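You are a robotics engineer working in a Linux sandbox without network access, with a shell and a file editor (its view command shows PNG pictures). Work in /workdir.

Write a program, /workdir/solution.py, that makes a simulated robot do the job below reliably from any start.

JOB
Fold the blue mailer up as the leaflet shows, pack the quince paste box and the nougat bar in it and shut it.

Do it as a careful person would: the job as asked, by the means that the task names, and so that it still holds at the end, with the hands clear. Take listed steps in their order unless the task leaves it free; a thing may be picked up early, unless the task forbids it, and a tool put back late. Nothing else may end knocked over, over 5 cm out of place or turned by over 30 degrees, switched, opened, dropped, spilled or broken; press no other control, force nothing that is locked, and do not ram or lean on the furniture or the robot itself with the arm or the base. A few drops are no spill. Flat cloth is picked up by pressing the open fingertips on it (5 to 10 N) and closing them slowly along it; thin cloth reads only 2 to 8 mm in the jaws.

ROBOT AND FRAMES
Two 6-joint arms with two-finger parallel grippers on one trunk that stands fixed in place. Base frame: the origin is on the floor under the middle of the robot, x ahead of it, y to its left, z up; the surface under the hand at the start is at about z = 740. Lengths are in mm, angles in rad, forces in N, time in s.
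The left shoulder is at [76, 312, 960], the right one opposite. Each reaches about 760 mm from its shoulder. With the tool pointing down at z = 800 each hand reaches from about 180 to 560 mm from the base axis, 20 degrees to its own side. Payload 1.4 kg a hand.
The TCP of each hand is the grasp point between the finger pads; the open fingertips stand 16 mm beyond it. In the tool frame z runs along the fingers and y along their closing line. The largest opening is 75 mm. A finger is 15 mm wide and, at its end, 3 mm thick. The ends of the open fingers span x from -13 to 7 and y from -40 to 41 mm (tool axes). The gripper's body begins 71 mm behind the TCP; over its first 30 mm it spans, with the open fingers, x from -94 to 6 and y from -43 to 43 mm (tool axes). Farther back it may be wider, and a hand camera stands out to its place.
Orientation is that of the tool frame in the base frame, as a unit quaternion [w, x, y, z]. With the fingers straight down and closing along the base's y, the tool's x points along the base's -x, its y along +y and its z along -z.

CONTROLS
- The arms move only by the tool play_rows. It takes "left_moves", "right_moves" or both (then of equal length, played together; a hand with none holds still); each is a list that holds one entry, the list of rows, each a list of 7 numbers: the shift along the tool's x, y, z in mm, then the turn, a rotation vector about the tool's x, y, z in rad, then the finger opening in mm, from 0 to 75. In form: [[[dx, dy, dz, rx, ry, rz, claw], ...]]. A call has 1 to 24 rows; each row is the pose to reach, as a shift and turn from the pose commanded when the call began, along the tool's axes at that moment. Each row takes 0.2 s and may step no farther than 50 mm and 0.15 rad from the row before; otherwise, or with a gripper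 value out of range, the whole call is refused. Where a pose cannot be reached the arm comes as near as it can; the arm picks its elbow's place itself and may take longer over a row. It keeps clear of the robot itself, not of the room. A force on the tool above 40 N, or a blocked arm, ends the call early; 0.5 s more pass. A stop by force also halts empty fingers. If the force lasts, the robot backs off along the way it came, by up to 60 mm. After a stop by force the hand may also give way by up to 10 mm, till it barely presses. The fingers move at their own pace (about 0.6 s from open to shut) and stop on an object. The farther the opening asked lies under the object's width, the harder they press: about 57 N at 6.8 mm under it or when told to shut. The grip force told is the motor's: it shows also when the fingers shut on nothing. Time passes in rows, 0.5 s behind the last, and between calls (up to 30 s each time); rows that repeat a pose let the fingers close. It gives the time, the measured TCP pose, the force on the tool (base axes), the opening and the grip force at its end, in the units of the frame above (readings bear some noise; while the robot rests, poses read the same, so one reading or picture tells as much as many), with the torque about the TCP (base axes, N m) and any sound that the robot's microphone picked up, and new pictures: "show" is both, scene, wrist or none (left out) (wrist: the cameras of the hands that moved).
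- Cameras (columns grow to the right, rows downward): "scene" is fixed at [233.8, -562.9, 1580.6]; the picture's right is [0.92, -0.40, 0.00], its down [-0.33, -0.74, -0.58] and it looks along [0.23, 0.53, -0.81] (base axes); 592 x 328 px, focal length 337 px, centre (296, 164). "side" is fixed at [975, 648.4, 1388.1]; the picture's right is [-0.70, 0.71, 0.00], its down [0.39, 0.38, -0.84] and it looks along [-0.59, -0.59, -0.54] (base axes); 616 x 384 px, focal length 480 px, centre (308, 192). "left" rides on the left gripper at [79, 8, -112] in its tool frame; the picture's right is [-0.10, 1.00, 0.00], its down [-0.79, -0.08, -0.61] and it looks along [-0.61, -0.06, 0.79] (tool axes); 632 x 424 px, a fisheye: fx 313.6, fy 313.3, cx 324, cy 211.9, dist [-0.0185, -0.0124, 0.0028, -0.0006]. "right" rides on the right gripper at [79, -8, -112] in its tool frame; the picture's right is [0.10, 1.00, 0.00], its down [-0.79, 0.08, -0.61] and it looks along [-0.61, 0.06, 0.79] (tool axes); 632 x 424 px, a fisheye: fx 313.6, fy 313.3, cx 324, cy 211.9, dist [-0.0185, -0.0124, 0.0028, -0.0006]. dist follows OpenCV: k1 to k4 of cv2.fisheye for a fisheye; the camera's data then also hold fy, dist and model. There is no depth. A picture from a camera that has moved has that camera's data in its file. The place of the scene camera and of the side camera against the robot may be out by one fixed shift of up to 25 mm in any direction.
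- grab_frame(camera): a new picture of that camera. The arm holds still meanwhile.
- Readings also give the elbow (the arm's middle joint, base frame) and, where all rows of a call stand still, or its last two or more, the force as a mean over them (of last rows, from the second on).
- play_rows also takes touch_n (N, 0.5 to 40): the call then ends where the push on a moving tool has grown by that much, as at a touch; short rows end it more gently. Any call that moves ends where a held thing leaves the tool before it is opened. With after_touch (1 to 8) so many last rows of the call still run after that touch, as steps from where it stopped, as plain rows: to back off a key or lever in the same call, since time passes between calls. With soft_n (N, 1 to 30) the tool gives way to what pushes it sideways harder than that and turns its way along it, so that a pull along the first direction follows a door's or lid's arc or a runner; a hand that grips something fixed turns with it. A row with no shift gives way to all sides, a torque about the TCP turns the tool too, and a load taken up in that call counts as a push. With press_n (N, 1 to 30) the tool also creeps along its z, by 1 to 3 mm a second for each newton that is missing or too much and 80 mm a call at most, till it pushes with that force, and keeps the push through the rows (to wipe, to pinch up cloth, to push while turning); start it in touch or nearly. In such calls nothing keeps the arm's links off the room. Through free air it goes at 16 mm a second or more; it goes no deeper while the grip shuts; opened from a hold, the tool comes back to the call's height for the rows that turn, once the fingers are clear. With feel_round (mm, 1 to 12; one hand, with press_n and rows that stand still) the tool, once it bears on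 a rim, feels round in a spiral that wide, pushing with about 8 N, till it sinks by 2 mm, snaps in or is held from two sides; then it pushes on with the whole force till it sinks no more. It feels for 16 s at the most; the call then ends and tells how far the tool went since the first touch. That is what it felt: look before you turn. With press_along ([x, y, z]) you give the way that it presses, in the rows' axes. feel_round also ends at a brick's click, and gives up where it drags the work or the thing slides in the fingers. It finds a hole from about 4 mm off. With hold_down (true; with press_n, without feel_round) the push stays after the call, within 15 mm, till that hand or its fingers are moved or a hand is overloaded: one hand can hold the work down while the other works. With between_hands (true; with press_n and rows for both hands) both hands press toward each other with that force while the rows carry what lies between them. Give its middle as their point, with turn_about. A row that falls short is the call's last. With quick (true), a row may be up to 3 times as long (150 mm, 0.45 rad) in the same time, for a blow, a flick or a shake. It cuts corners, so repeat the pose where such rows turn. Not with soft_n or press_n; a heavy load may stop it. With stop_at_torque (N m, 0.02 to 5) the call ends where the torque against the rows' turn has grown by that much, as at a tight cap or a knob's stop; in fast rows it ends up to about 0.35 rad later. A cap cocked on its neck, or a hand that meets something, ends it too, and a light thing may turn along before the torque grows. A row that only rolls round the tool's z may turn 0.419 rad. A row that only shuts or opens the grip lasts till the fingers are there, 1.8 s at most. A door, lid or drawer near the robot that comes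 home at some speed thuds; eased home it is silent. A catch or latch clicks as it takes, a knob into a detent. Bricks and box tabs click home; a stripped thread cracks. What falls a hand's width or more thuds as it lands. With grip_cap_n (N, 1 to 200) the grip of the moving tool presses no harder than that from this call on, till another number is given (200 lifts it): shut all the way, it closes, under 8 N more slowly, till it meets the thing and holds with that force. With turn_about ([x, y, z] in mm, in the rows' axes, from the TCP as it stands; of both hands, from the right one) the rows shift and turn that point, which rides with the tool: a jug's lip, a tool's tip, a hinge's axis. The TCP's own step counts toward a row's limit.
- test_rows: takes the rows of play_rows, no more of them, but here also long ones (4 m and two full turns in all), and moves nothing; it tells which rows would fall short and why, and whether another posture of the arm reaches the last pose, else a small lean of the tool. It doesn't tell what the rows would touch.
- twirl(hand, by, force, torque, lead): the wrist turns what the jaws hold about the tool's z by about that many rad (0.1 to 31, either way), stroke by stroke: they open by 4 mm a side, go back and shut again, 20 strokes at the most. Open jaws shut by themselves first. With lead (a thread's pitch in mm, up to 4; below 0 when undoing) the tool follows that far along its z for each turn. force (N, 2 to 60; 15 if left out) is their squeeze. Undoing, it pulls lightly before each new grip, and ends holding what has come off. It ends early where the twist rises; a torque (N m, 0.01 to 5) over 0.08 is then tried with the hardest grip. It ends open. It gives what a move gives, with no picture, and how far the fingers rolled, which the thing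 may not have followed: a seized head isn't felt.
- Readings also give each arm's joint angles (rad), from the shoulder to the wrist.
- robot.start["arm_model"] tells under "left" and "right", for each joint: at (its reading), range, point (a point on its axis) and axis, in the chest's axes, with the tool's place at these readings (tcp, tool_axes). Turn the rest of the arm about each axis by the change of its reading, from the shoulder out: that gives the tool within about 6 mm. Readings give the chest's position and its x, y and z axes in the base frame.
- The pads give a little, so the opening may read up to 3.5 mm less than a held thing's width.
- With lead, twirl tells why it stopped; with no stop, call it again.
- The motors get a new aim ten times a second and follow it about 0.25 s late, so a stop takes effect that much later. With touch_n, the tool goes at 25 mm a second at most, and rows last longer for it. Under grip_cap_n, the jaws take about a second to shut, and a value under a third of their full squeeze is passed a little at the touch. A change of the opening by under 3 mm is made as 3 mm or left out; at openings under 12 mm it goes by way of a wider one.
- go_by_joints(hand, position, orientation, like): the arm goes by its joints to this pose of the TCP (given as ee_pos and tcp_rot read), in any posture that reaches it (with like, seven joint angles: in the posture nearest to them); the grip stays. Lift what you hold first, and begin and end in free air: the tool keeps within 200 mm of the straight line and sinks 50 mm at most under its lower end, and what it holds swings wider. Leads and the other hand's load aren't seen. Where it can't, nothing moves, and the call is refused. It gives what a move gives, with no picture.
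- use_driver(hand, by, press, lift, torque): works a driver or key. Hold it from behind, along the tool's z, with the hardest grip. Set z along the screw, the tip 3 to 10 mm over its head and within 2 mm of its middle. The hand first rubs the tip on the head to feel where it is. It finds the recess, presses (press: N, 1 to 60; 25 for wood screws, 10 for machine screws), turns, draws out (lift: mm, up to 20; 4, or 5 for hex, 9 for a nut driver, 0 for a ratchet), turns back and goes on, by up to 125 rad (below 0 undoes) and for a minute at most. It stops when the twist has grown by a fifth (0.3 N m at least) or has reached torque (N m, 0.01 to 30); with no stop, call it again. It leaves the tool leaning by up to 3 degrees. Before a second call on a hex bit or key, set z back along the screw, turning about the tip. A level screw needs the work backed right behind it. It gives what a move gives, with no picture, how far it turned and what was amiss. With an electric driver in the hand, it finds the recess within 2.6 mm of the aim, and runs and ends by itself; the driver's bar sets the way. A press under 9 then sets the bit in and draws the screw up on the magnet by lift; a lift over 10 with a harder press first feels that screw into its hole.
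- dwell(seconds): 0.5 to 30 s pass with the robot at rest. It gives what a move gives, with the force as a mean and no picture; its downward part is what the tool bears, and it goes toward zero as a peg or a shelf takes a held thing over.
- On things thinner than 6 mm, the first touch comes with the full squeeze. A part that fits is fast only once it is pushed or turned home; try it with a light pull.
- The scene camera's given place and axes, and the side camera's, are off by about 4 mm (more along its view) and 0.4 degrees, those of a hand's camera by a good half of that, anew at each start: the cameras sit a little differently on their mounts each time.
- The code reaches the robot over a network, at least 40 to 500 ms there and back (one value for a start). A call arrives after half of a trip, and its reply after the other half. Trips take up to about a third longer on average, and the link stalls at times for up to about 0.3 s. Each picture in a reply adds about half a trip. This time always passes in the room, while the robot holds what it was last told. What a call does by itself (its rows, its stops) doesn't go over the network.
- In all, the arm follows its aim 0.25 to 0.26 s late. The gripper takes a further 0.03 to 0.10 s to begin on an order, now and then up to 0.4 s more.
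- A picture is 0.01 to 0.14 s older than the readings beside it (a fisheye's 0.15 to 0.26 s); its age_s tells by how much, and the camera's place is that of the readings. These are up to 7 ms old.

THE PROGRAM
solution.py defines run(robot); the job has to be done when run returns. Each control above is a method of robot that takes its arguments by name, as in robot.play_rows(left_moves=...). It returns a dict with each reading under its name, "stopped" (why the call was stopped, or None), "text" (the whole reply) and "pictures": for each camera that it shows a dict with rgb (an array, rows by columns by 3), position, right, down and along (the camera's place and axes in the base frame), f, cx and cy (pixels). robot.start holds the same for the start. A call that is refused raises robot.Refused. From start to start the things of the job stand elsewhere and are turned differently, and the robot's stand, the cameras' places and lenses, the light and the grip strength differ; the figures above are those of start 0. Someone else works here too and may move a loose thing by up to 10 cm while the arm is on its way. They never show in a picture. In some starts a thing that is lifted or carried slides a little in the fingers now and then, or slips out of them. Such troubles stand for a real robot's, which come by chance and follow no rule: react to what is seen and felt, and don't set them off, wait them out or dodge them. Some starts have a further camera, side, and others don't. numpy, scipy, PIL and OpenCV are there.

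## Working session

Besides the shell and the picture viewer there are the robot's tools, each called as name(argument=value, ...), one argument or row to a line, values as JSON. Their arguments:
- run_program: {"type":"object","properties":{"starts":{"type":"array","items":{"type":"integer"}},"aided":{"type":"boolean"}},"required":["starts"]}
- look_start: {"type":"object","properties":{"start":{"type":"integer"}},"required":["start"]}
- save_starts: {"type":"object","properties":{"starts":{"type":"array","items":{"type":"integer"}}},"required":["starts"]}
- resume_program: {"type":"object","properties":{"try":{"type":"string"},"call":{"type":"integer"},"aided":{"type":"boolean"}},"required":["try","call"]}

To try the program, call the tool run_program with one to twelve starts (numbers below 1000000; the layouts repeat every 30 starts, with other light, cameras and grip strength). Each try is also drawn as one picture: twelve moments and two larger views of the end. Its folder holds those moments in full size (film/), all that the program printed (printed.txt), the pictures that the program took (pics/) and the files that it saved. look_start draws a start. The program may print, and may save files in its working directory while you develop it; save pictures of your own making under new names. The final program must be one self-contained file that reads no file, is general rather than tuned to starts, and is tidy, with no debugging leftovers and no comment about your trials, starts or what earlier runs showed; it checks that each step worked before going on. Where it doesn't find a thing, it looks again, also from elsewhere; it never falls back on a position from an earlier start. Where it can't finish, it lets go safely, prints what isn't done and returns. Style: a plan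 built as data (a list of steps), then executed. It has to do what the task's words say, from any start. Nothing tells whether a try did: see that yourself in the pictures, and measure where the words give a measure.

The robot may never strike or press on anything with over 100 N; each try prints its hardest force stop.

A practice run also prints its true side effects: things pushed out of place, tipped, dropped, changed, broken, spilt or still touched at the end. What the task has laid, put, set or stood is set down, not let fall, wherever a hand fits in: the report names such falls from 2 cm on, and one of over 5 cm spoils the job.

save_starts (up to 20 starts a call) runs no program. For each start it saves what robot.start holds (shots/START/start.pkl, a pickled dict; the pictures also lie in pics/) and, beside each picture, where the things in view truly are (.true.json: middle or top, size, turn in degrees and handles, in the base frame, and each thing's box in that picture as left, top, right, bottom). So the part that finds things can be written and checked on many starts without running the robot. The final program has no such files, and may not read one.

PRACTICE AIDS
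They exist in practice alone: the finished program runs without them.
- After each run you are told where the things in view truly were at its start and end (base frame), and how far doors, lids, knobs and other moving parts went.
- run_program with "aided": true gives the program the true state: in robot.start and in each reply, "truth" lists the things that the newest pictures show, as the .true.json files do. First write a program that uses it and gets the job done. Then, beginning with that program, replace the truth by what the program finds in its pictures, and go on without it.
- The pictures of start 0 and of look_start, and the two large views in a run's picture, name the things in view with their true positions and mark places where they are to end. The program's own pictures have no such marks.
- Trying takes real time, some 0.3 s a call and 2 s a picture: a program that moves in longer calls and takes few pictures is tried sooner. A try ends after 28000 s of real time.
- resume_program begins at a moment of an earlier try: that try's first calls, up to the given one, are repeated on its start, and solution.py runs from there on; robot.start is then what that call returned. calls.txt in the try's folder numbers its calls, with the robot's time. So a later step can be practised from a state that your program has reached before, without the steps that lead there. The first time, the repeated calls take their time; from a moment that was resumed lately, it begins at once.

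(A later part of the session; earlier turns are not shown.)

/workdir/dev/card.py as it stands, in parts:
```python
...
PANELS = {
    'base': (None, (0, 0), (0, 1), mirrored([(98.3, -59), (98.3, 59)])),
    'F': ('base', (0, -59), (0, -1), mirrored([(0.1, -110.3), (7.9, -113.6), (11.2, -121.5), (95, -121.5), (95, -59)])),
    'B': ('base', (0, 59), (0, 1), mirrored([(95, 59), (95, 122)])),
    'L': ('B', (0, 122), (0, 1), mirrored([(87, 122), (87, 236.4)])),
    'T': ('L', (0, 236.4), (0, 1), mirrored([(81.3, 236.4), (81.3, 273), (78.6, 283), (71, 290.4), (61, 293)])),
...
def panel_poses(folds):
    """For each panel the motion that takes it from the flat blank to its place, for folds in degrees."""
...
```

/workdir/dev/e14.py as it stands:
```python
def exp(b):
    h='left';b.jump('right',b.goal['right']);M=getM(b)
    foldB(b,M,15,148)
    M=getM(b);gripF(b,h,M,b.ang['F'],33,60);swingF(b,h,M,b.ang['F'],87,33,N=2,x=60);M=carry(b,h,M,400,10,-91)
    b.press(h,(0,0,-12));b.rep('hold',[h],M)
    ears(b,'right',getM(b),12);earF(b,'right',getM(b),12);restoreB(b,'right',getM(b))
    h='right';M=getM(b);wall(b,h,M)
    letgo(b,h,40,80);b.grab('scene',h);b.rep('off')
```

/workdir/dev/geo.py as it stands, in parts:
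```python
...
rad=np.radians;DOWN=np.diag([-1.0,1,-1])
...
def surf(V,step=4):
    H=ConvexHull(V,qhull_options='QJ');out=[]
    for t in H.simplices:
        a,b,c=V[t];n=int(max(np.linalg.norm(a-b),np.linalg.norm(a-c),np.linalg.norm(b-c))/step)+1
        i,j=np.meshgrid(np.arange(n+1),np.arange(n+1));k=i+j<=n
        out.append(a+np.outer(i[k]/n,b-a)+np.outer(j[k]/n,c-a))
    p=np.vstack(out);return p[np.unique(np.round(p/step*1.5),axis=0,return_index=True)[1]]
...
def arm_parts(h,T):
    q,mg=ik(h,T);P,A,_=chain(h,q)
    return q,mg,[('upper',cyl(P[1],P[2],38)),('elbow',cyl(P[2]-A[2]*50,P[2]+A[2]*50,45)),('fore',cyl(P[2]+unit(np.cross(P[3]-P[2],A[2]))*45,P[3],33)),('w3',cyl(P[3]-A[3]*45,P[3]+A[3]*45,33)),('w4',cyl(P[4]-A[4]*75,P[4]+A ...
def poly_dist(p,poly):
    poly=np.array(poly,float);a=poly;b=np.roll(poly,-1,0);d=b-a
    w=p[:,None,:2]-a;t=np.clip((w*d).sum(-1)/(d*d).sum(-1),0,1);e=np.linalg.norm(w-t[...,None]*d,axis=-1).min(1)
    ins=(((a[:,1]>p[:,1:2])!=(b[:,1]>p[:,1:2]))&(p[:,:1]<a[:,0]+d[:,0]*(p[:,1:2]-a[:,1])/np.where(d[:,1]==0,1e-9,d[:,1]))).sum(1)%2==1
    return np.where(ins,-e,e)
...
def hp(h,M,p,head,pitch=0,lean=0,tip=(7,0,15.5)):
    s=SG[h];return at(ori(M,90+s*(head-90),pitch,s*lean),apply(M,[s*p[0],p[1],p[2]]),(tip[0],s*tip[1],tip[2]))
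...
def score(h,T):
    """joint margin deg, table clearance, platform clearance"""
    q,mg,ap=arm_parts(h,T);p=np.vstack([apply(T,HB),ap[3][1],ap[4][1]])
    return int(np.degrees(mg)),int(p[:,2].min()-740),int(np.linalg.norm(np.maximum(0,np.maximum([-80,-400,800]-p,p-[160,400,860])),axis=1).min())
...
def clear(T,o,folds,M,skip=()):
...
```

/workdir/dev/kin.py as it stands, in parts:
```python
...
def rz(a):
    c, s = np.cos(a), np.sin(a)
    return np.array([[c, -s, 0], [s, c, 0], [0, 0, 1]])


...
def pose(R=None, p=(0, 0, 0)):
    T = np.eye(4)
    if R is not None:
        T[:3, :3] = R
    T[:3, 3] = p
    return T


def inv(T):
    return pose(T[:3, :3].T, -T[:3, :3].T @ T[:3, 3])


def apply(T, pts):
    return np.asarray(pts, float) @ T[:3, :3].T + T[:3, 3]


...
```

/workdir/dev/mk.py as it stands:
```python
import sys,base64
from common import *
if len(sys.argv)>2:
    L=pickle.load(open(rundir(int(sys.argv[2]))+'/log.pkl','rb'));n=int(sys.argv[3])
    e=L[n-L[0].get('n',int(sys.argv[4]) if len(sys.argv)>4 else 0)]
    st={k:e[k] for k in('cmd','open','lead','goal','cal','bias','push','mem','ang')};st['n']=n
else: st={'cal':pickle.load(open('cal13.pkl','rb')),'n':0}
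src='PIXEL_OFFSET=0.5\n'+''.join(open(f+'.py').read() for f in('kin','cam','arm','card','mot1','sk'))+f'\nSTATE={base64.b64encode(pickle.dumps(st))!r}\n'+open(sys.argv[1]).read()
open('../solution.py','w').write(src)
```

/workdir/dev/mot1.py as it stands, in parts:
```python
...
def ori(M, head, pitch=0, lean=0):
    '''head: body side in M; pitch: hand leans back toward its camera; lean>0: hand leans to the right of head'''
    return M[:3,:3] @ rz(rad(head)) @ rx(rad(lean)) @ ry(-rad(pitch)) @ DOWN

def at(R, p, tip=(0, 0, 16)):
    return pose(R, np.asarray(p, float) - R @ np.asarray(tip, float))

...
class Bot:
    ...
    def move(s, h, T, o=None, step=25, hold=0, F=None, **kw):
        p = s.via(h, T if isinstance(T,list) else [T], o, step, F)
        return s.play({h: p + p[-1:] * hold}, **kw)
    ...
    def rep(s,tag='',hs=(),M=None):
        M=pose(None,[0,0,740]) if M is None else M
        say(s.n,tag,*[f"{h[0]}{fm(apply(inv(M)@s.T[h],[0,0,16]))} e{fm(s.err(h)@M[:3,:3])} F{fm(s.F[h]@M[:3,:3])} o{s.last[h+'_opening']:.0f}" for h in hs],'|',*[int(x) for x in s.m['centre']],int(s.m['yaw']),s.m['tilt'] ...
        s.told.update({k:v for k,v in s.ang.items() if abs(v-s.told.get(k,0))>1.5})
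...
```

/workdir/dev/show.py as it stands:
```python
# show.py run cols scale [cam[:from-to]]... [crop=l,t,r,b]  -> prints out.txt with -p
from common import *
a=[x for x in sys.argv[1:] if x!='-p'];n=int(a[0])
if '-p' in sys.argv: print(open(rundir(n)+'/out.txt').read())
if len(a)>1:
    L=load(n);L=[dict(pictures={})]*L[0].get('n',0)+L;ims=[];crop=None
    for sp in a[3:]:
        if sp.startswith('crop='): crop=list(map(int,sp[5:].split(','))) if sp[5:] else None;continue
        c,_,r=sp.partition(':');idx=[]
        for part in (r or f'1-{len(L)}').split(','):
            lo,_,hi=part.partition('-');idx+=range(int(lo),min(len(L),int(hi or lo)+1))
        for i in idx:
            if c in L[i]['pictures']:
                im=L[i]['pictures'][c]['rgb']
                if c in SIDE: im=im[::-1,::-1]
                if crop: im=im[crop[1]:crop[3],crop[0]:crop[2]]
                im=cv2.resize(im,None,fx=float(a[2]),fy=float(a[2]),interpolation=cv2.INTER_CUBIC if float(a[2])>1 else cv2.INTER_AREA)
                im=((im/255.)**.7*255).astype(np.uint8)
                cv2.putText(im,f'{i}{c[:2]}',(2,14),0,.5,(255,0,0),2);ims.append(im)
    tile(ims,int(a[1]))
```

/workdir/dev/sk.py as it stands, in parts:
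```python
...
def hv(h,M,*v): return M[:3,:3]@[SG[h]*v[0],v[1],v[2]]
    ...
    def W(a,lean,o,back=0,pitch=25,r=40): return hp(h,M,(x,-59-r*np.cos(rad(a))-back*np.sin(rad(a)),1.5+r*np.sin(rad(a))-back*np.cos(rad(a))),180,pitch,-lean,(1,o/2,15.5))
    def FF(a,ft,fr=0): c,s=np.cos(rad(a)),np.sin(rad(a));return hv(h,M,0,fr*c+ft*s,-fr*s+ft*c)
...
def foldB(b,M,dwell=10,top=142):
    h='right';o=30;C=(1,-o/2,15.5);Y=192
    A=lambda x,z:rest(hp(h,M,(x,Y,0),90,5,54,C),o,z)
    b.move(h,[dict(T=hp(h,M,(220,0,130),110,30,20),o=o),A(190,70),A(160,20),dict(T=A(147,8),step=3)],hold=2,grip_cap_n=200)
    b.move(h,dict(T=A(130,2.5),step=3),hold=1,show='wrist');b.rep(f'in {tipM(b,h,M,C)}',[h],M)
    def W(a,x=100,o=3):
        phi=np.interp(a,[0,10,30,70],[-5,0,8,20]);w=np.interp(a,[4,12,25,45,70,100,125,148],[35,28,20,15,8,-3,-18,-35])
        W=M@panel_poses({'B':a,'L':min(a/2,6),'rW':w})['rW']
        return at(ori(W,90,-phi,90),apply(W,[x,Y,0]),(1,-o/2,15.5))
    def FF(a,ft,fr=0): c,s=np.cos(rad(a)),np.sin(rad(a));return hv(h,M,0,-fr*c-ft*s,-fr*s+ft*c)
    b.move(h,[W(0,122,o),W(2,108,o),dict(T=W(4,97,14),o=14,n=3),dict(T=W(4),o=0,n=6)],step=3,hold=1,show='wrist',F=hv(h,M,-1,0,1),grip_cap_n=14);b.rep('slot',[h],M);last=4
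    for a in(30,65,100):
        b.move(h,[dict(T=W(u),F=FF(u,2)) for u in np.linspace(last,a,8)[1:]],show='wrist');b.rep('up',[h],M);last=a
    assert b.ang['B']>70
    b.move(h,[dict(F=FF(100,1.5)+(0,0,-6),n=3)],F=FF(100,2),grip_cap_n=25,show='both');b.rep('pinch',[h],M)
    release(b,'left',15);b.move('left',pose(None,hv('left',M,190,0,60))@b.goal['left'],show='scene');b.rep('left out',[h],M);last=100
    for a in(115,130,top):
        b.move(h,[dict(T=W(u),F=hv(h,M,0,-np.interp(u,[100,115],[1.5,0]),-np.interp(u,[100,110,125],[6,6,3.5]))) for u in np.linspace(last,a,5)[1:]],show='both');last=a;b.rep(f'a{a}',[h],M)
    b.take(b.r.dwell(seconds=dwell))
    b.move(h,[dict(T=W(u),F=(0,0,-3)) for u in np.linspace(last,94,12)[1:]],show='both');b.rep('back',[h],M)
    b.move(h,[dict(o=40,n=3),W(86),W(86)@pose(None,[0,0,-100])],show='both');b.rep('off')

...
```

```bash
cd /workdir/dev; sed -i "s/cyl(P\[4\]-A\[4\]\*75,P\[4\]+A\[4\]\*30,31)/cyl(P[4]-A[4]*88,P[4]+A[4]*30,36)/" geo.py; cat > g6.py <<'E'
from geo import *
import itertools
h='left'
def clr(h,T,o,folds,M,skip=('base',)):
    q,mg,ap=arm_parts(h,T);p=np.vstack([surf(V,14) for n,V in ap[3:]]);best=clear(T,o,folds,M,skip);PP=panel_poses(folds)
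    for k in('L','T','lW','rW'):
        l=apply(inv(M@PP[k]),p);best=min(best,(int(np.hypot(np.maximum(poly_dist(l,PANELS[k][3]),0),abs(l[:,2]-1.5)).min()),'w'+k))
    return best
if __name__=='__main__':
  M=pose(rz(rad(-102)),[413,100,740]);R=[]
  for x,y,(hd,pi),l in itertools.product((60,78),(-30,-18),((180,25),(180,35),(165,30),(195,30),(10,-10),(10,-22),(25,-10),(25,-22),(40,-10)),(-10,0,10)):
    T=hp(h,M,(x,y,3),hd,pi,l);s=score(h,T)[0]
    if s>8: R.append((clr(h,T,0,dict(F=88,B=93,L=8,lfe=-10,lI=20),M,('base','lO')),s,x,y,hd,pi,l))
  for r in sorted(R,reverse=True)[:14]: print(r)
E
python3 g6.py
```

```text
((9, 'lI'), 47, 78, -30, 10, -22, 0)
((9, 'lI'), 45, 78, -18, 10, -22, 0)
((8, 'wlW'), 44, 78, -18, 10, -10, 10)
((8, 'lfe'), 48, 60, -18, 10, -22, 10)
((8, 'lI'), 33, 78, -30, 10, -22, -10)
((6, 'wlW'), 60, 78, -30, 25, -10, 10)
((6, 'wlW'), 52, 60, -30, 25, -22, 10)
((6, 'wlW'), 27, 60, -18, 180, 35, -10)
((6, 'lI'), 50, 78, -30, 25, -22, 10)
((6, 'lI'), 48, 78, -18, 25, -22, 10)
((5, 'wlW'), 47, 60, -30, 10, -22, 0)
((5, 'wlW'), 41, 60, -18, 10, -10, 10)
((5, 'wlW'), 24, 78, -18, 180, 35, -10)
((5, 'wT'), 30, 78, -18, 180, 25, -10)
```

```bash
cd /workdir/dev
python3 - <<'E'
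s=open('sk.py').read()
s=s.replace("W=M@panel_poses({'B':a,'L':min(a/2,6),'rW':w})['rW']\n        return at(ori(W,90,-phi,90),apply(W,[x,Y,0])","W=M@pose(None,[0,-(np.interp(a,[87,112],[0,20]) if d is None else d),0])@panel_poses({'B':a,'L':np.interp(a,[0,12,100,135],[0,6,6,-1]) if d is None else -1,'rW':w})['rW']\n        return at(ori(W,90,-phi,90),apply(W,[x,Y,0])").replace("def W(a,x=100,o=3)","def W(a,x=100,o=3,d=None)")
s=s.replace("for a in(30,65,100):","for a in(30,65,87):").replace("[dict(F=FF(100,1.5)+(0,0,-6),n=3)],F=FF(100,2)","[dict(F=FF(87,2)+(0,0,-7),n=3)],F=FF(87,2)").replace("b.rep('left out',[h],M);last=100","b.rep('left out',[h],M);last=87").replace("for a in(115,130,top):\n        b.move(h,[dict(T=W(u),F=hv(h,M,0,-np.interp(u,[100,115],[1.5,0]),-np.interp(u,[100,110,125],[6,6,3.5])))","for a in(100,115,130,top):\n        b.move(h,[dict(T=W(u),F=hv(h,M,0,-np.interp(u,[100,120],[2,0]),-np.interp(u,[100,125],[7,3])))")
s=s.replace("dict(T=W(u),F=(0,0,-3)) for u in np.linspace(last,94,12)","dict(T=W(u,d=20),F=(0,0,-3)) for u in np.linspace(last,94,12)").replace("W(86),W(86)@pose","W(88,d=20),W(88,d=20)@pose")
s=s.replace("b.move('left',pose(None,hv('left',M,190,0,60))@b.goal['left']","b.move('left',[pose(None,hv('left',M,*v))@b.goal['left'] for v in((40,12,25),(160,12,70))]")
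open('sk.py','w').write(s)
E
sed -i "s/^    foldB(b,M,15,148)/    hold(b,h,M,(65,-15),pitch=35,lean=0,N=24,z=90);foldB(b,M,15,150)/" e14.py; python3 mk.py e14.py 37 125
```

```text
(no output)
```

resume_program(
  try="037_start13",
  call=125,
  aided=true,
)

```text
start 13: the program ran to its end; ended at 698 s after 69 calls; force stops 0; side effects: pk box front is still touched; picture: runs/040_start13/film.png
truly, at the start (base frame, mm): blue mailer middle [440.0, -37.0, 741.0], turned -93.0 degrees; quince paste box middle [431.0, 290.0, 749.0], turned 40.0 degrees; blue mailer inside top [444.0, -37.0, 743.0], turned -93.0 degrees; nougat bar middle [467.0, -312.0, 748.0], turned 39.0 degrees; blue mailer left front ear middle [357.0, 89.0, 741.0], turned to -0.0 degrees (shut 90.0, open 0.0); blue mailer left wall top middle [449.0, 128.0, 741.0], turned to 0.0 degrees (shut 90.0, open 0.0); blue mailer left outer wall middle [447.0, 93.0, 741.0], turned to -0.0 degrees (shut 90.0, open 0.0); blue mailer left inner wall middle [451.0, 162.0, 741.0], turned to 0.0 degrees (shut 90.0, open 0.0); blue mailer front wall middle [350.0, -32.0, 741.0], turned to 0.0 degrees (shut 90.0, open 0.0); blue mailer left back ear middle [535.0, 79.0, 741.0], turned to 0.0 degrees (shut 90.0, open 0.0); blue mailer right front ear middle [344.0, -153.0, 741.0], turned to -0.0 degrees (shut 90.0, open 0.0); blue mailer back wall middle [530.0, -42.0, 741.0], turned to -0.0 degrees (shut 90.0, open 0.0); blue mailer right outer wall middle [433.0, -167.0, 741.0], turned to -0.0 degrees (shut 90.0, open 0.0); blue mailer left lid wing middle [626.0, 63.0, 741.0], turned to 0.0 degrees (shut 90.0, open 0.0); blue mailer right inner wall middle [429.0, -236.0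, 741.0], turned to 0.0 degrees (shut 90.0, open 0.0); blue mailer right wall top middle [431.0, -201.0, 741.0], turned to 0.0 degrees (shut 90.0, open 0.0)
truly, at the end (base frame, mm): blue mailer middle [395.0, 14.0, 741.0], turned -91.0 degrees; quince paste box middle [396.0, 433.0, 749.0], turned 0.0 degrees; blue mailer inside top [399.0, 14.0, 743.0], turned -91.0 degrees; nougat bar middle [467.0, -312.0, 748.0], turned 39.0 degrees; blue mailer left front ear middle [331.0, 135.0, 771.0], turned to -15.2 degrees (shut 90.0, open 0.0); blue mailer right inner wall middle [393.0, -96.0, 814.0], turned to 46.3 degrees (shut 90.0, open 0.0); blue mailer front wall middle [335.0, 15.0, 773.0], turned to 88.4 degrees (shut 90.0, open 0.0); blue mailer right front ear middle [360.0, -80.0, 772.0], turned to 90.1 degrees (shut 90.0, open 0.0); blue mailer right wall top middle [392.0, -123.0, 794.0], turned to 49.1 degrees (shut 90.0, open 0.0); blue mailer left outer wall middle [397.0, 144.0, 742.0], turned to 0.7 degrees (shut 90.0, open 0.0); blue mailer right outer wall middle [393.0, -104.0, 766.0], turned to 51.4 degrees (shut 90.0, open 0.0); blue mailer right back ear middle [431.0, -83.0, 775.0], turned to 86.9 degrees (shut 90.0, open 0.0); blue mailer right lid wing middle [472.0, -98.0, 861.0], turned to -7.5 degrees (shut 90.0, open 0.0); blue mailer left wall top middle [398.0, 179.0, 742.0], turned to 0.5 degrees (shut 90.0, open 0.0); blue mailer left back ear middle [461.0, 134.0, 771.0], turned to -1.2 degrees (shut 90.0, open 0.0); blue mailer back wall middle [459.0, 13.0, 773.0], turned to 81.6 degrees (shut 90.0, open 0.0)
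truly, parts that move: blue mailer left front ear turns from 90 (shut) to 0 (open) degrees: -0 at the start, -15.2 to -0 on the way, -15.2 at the end; blue mailer left wall top turns from 90 (shut) to 0 (open) degrees: 0 at the start, 0 to 0.7 on the way, 0.5 at the end; blue mailer left outer wall turns from 90 (shut) to 0 (open) degrees: -0 at the start, -0 to 1 on the way, 0.7 at the end; blue mailer left inner wall turns from 90 (shut) to 0 (open) degrees: 0 at the start, 0 to 19.5 on the way, 19.4 at the end; blue mailer front wall turns from 90 (shut) to 0 (open) degrees: 0 at the start, 0 to 92.2 on the way, 88.4 at the end; blue mailer left back ear turns from 90 (shut) to 0 (open) degrees: 0 at the start, -8.1 to 0.6 on the way, -1.2 at the end; blue mailer right front ear turns from 90 (shut) to 0 (open) degrees: -0 at the start, -15.2 to 154.2 on the way, 90.1 at the end; blue mailer back wall turns from 90 (shut) to 0 (open) degrees: -0 at the start, -0 to 95.9 on the way, 81.6 at the end
```

```bash
cd /workdir/dev; python3 show.py -1 -p
```

```text
129 hold l(-64,-19,5) e(-3,-1,-1) F(0,1,15) o0 | 413 100 741 -100 0 lfe-15 lI20 F89 rfe-15 rI18 rW10
130 hold l(-65,-20,4) e(0,-1,-1) F(1,0,24) o0 | 413 100 741 -100 0
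133 in [130.9 192.7   6.8] r(122,194,19) e(1,1,2) F(2,-3,1) o30 | 413 100 741 -100 0
134 slot r(95,191,22) e(-2,-1,1) F(1,2,0) o2 | 413 101 741 -100 0 B4 L3 rW34
135 up r(99,170,70) e(0,1,-8) F(-2,3,-3) o3 | 413 101 741 -100 0 B24 L9 rW20
136 up r(102,106,120) e(3,-1,-6) F(0,4,-2) o2 | 413 101 741 -100 0 B63 L6 rW11
137 up r(106,61,128) e(7,3,-7) F(1,5,-1) o3 | 410 100 741 -102 0 B80 lW-10 L9 rW4
138 pinch r(106,60,127) e(7,2,-8) F(-2,4,5) o2 | 410 100 741 -102 0 L11
141 left out r(105,58,127) e(6,0,-8) F(1,2,7) o2 | 409 101 741 -101 0 lW-1
142 a100 r(104,15,124) e(5,-3,-8) F(1,3,6) o2 | 402 102 741 -99 0 B103 L2 rW-1
143 a115 r(104,-19,116) e(5,0,-7) F(1,2,2) o2 | 392 104 741 -100 0 B116 rW-10
144 a130 r(102,-41,105) e(4,2,-2) F(1,1,1) o2 | 387 107 741 -99 0 B126 rW-19
145 a150 r(92,-68,83) e(-5,4,7) F(2,-1,5) o2 | 382 119 741 -97 0 lbe-2 B138 L12 rbe-2 rW-30
147 back r(100,30,129) e(0,-1,-6) F(0,-1,2) o2 | 399 114 743 -105 1 B92 L2 rW-6
148 off | 399 114 741 -105 0 B82 rW-8
151 gripF l(-58,-62,33) e(1,-2,-3) F(0,0,1) o2 | 396 115 741 -105 0
152 swing 87 l(-57,-66,34) e(2,-5,-3) F(1,2,-1) o2 | 392 115 742 -105 0
153 carry l(-59,-63,35) e(0,-2,-2) F(-2,-1,0) o2 | 396 12 742 -91 1 B79
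154 hold l(-61,-66,32) e(-2,-2,-3) F(0,0,7) o2 | 396 13 741 -91 0
156 behind r(137,100,28) e(1,-3,-4) F(0,-1,1) o0 | 396 13 741 -91 0
157 be r(137,70,29) e(3,-4,-3) F(2,3,-1) o0 | 396 13 742 -91 0 B96 rbe17
158 be r(143,57,38) e(12,12,6) F(3,4,0) o0 | 395 13 746 -91 4 F92 L3 rbe22
159 be r(140,47,37) e(23,19,7) F(6,2,0) o0 | 395 13 745 -91 3 rbe34
160 be r(93,25,27) e(0,1,-1) F(2,-1,0) o0 | 396 14 742 -91 0 F88 B79 L-0 rbe100
161 be r(71,33,29) e(-3,3,2) F(2,-2,0) o0 | 396 14 742 -91 0 B71 rbe131
162 be r(59,42,31) e(-2,4,3) F(2,-3,1) o0 | 396 14 742 -91 0 B69 rbe149
164 off | 396 14 742 -91 0 rbe89
166 behind r(143,-104,21) e(4,-9,-6) F(1,0,1) o0 | 396 14 742 -91 0
167 fe r(135,-45,27) e(-3,-1,0) F(1,-3,1) o0 | 396 14 742 -91 0 rfe28
168 fe r(126,-24,27) e(-1,4,0) F(1,-3,1) o0 | 396 14 742 -91 0 rfe57
169 fe r(100,-27,26) e(1,1,-1) F(2,-1,0) o0 | 396 14 742 -91 0 rfe92
170 fe r(77,-28,27) e(0,2,0) F(1,-1,0) o0 | 396 14 742 -91 0 rfe128
171 fe r(65,-39,26) e(2,-2,-1) F(1,0,0) o0 | 396 14 742 -91 0 rfe154
173 off | 395 14 742 -91 0 rfe92
176 pushB r(126,49,124) e(5,4,-2) F(1,3,0) o0 | 396 15 745 -91 3 F92 B92 L7 rW0
177 off | 396 15 742 -91 0 F88 B82 L1 rW-8
180 under r(212,-7,3) e(3,-3,-2) F(4,0,2) o0 | 396 15 742 -91 0
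181 up r(95,1,85) e(-4,5,6) F(1,-2,2) o0 | 396 15 741 -91 0 rO90 rI25 rT4
182 roll r(100,0,79) e(0,4,2) F(3,-3,4) o15 | 396 15 741 -91 0 rI33 rT10 rbe91
183 roll r(101,1,71) e(0,5,3) F(1,-1,8) o30 | 396 15 741 -91 0 rI44 rT28
184 roll r(99,1,63) e(-1,5,2) F(2,-1,6) o33 | 396 15 741 -91 0 rT60
185 roll r(92,0,58) e(-8,4,1) F(-1,0,5) o33 | 396 15 741 -91 0 rI47 rT67
186 roll r(91,0,53) e(-5,4,0) F(-1,-1,6) o27 | 396 15 741 -91 0 rO88 rT83
STOP 187 stopped in row 3 (right hand): the held thing left the tool; the commanded pose is now the
188 roll r(93,-1,47) e(-2,4,0) F(2,0,5) o19 | 396 14 741 -91 0 B84 rI70 rT87
189 roll r(94,-1,44) e(0,3,5) F(2,-2,8) o16 | 396 14 742 -91 0 rfe90 rI77
190 roll r(92,-1,44) e(-1,3,15) F(3,-3,17) o15 | 396 14 742 -91 0 rO90 rI81 rT84
191 pinch r(93,0,44) e(-2,4,15) F(2,-2,14) o15 | 396 15 742 -91 0
194 off | 395 14 741 -91 0 B82 rO51 rI46 rT49 rbe87
```

```bash
cd /workdir; ls dev; ls runs | tail -5
```

```text
V4.pkl
arm.py
avg.py
bundle.py
bundle2.py
bundle3.py
cal13.pkl
cam.py
card.py
common.py
e1.py
e10.py
e11.py
e12.py
e13.py
e14.py
e2.py
e3.py
e4.py
e5.py
e6.py
e7.py
e8.py
e9.py
fit0.py
fit1.py
fit2.py
fr.py
g1.py
g2.py
g3.py
g4.py
g5.py
g6.py
geo.py
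kerr.py
kerr2.py
kin.py
leaf.png
m.png
m_scene0.png
m_scene1.png
mk.py
mont.py
mot0.py
mot1.py
show.py
sk.py
summ.py
t1.py
t2.py
true_pose.json
036_start13
037_start13
038_start13
039_start13
040_start13
```

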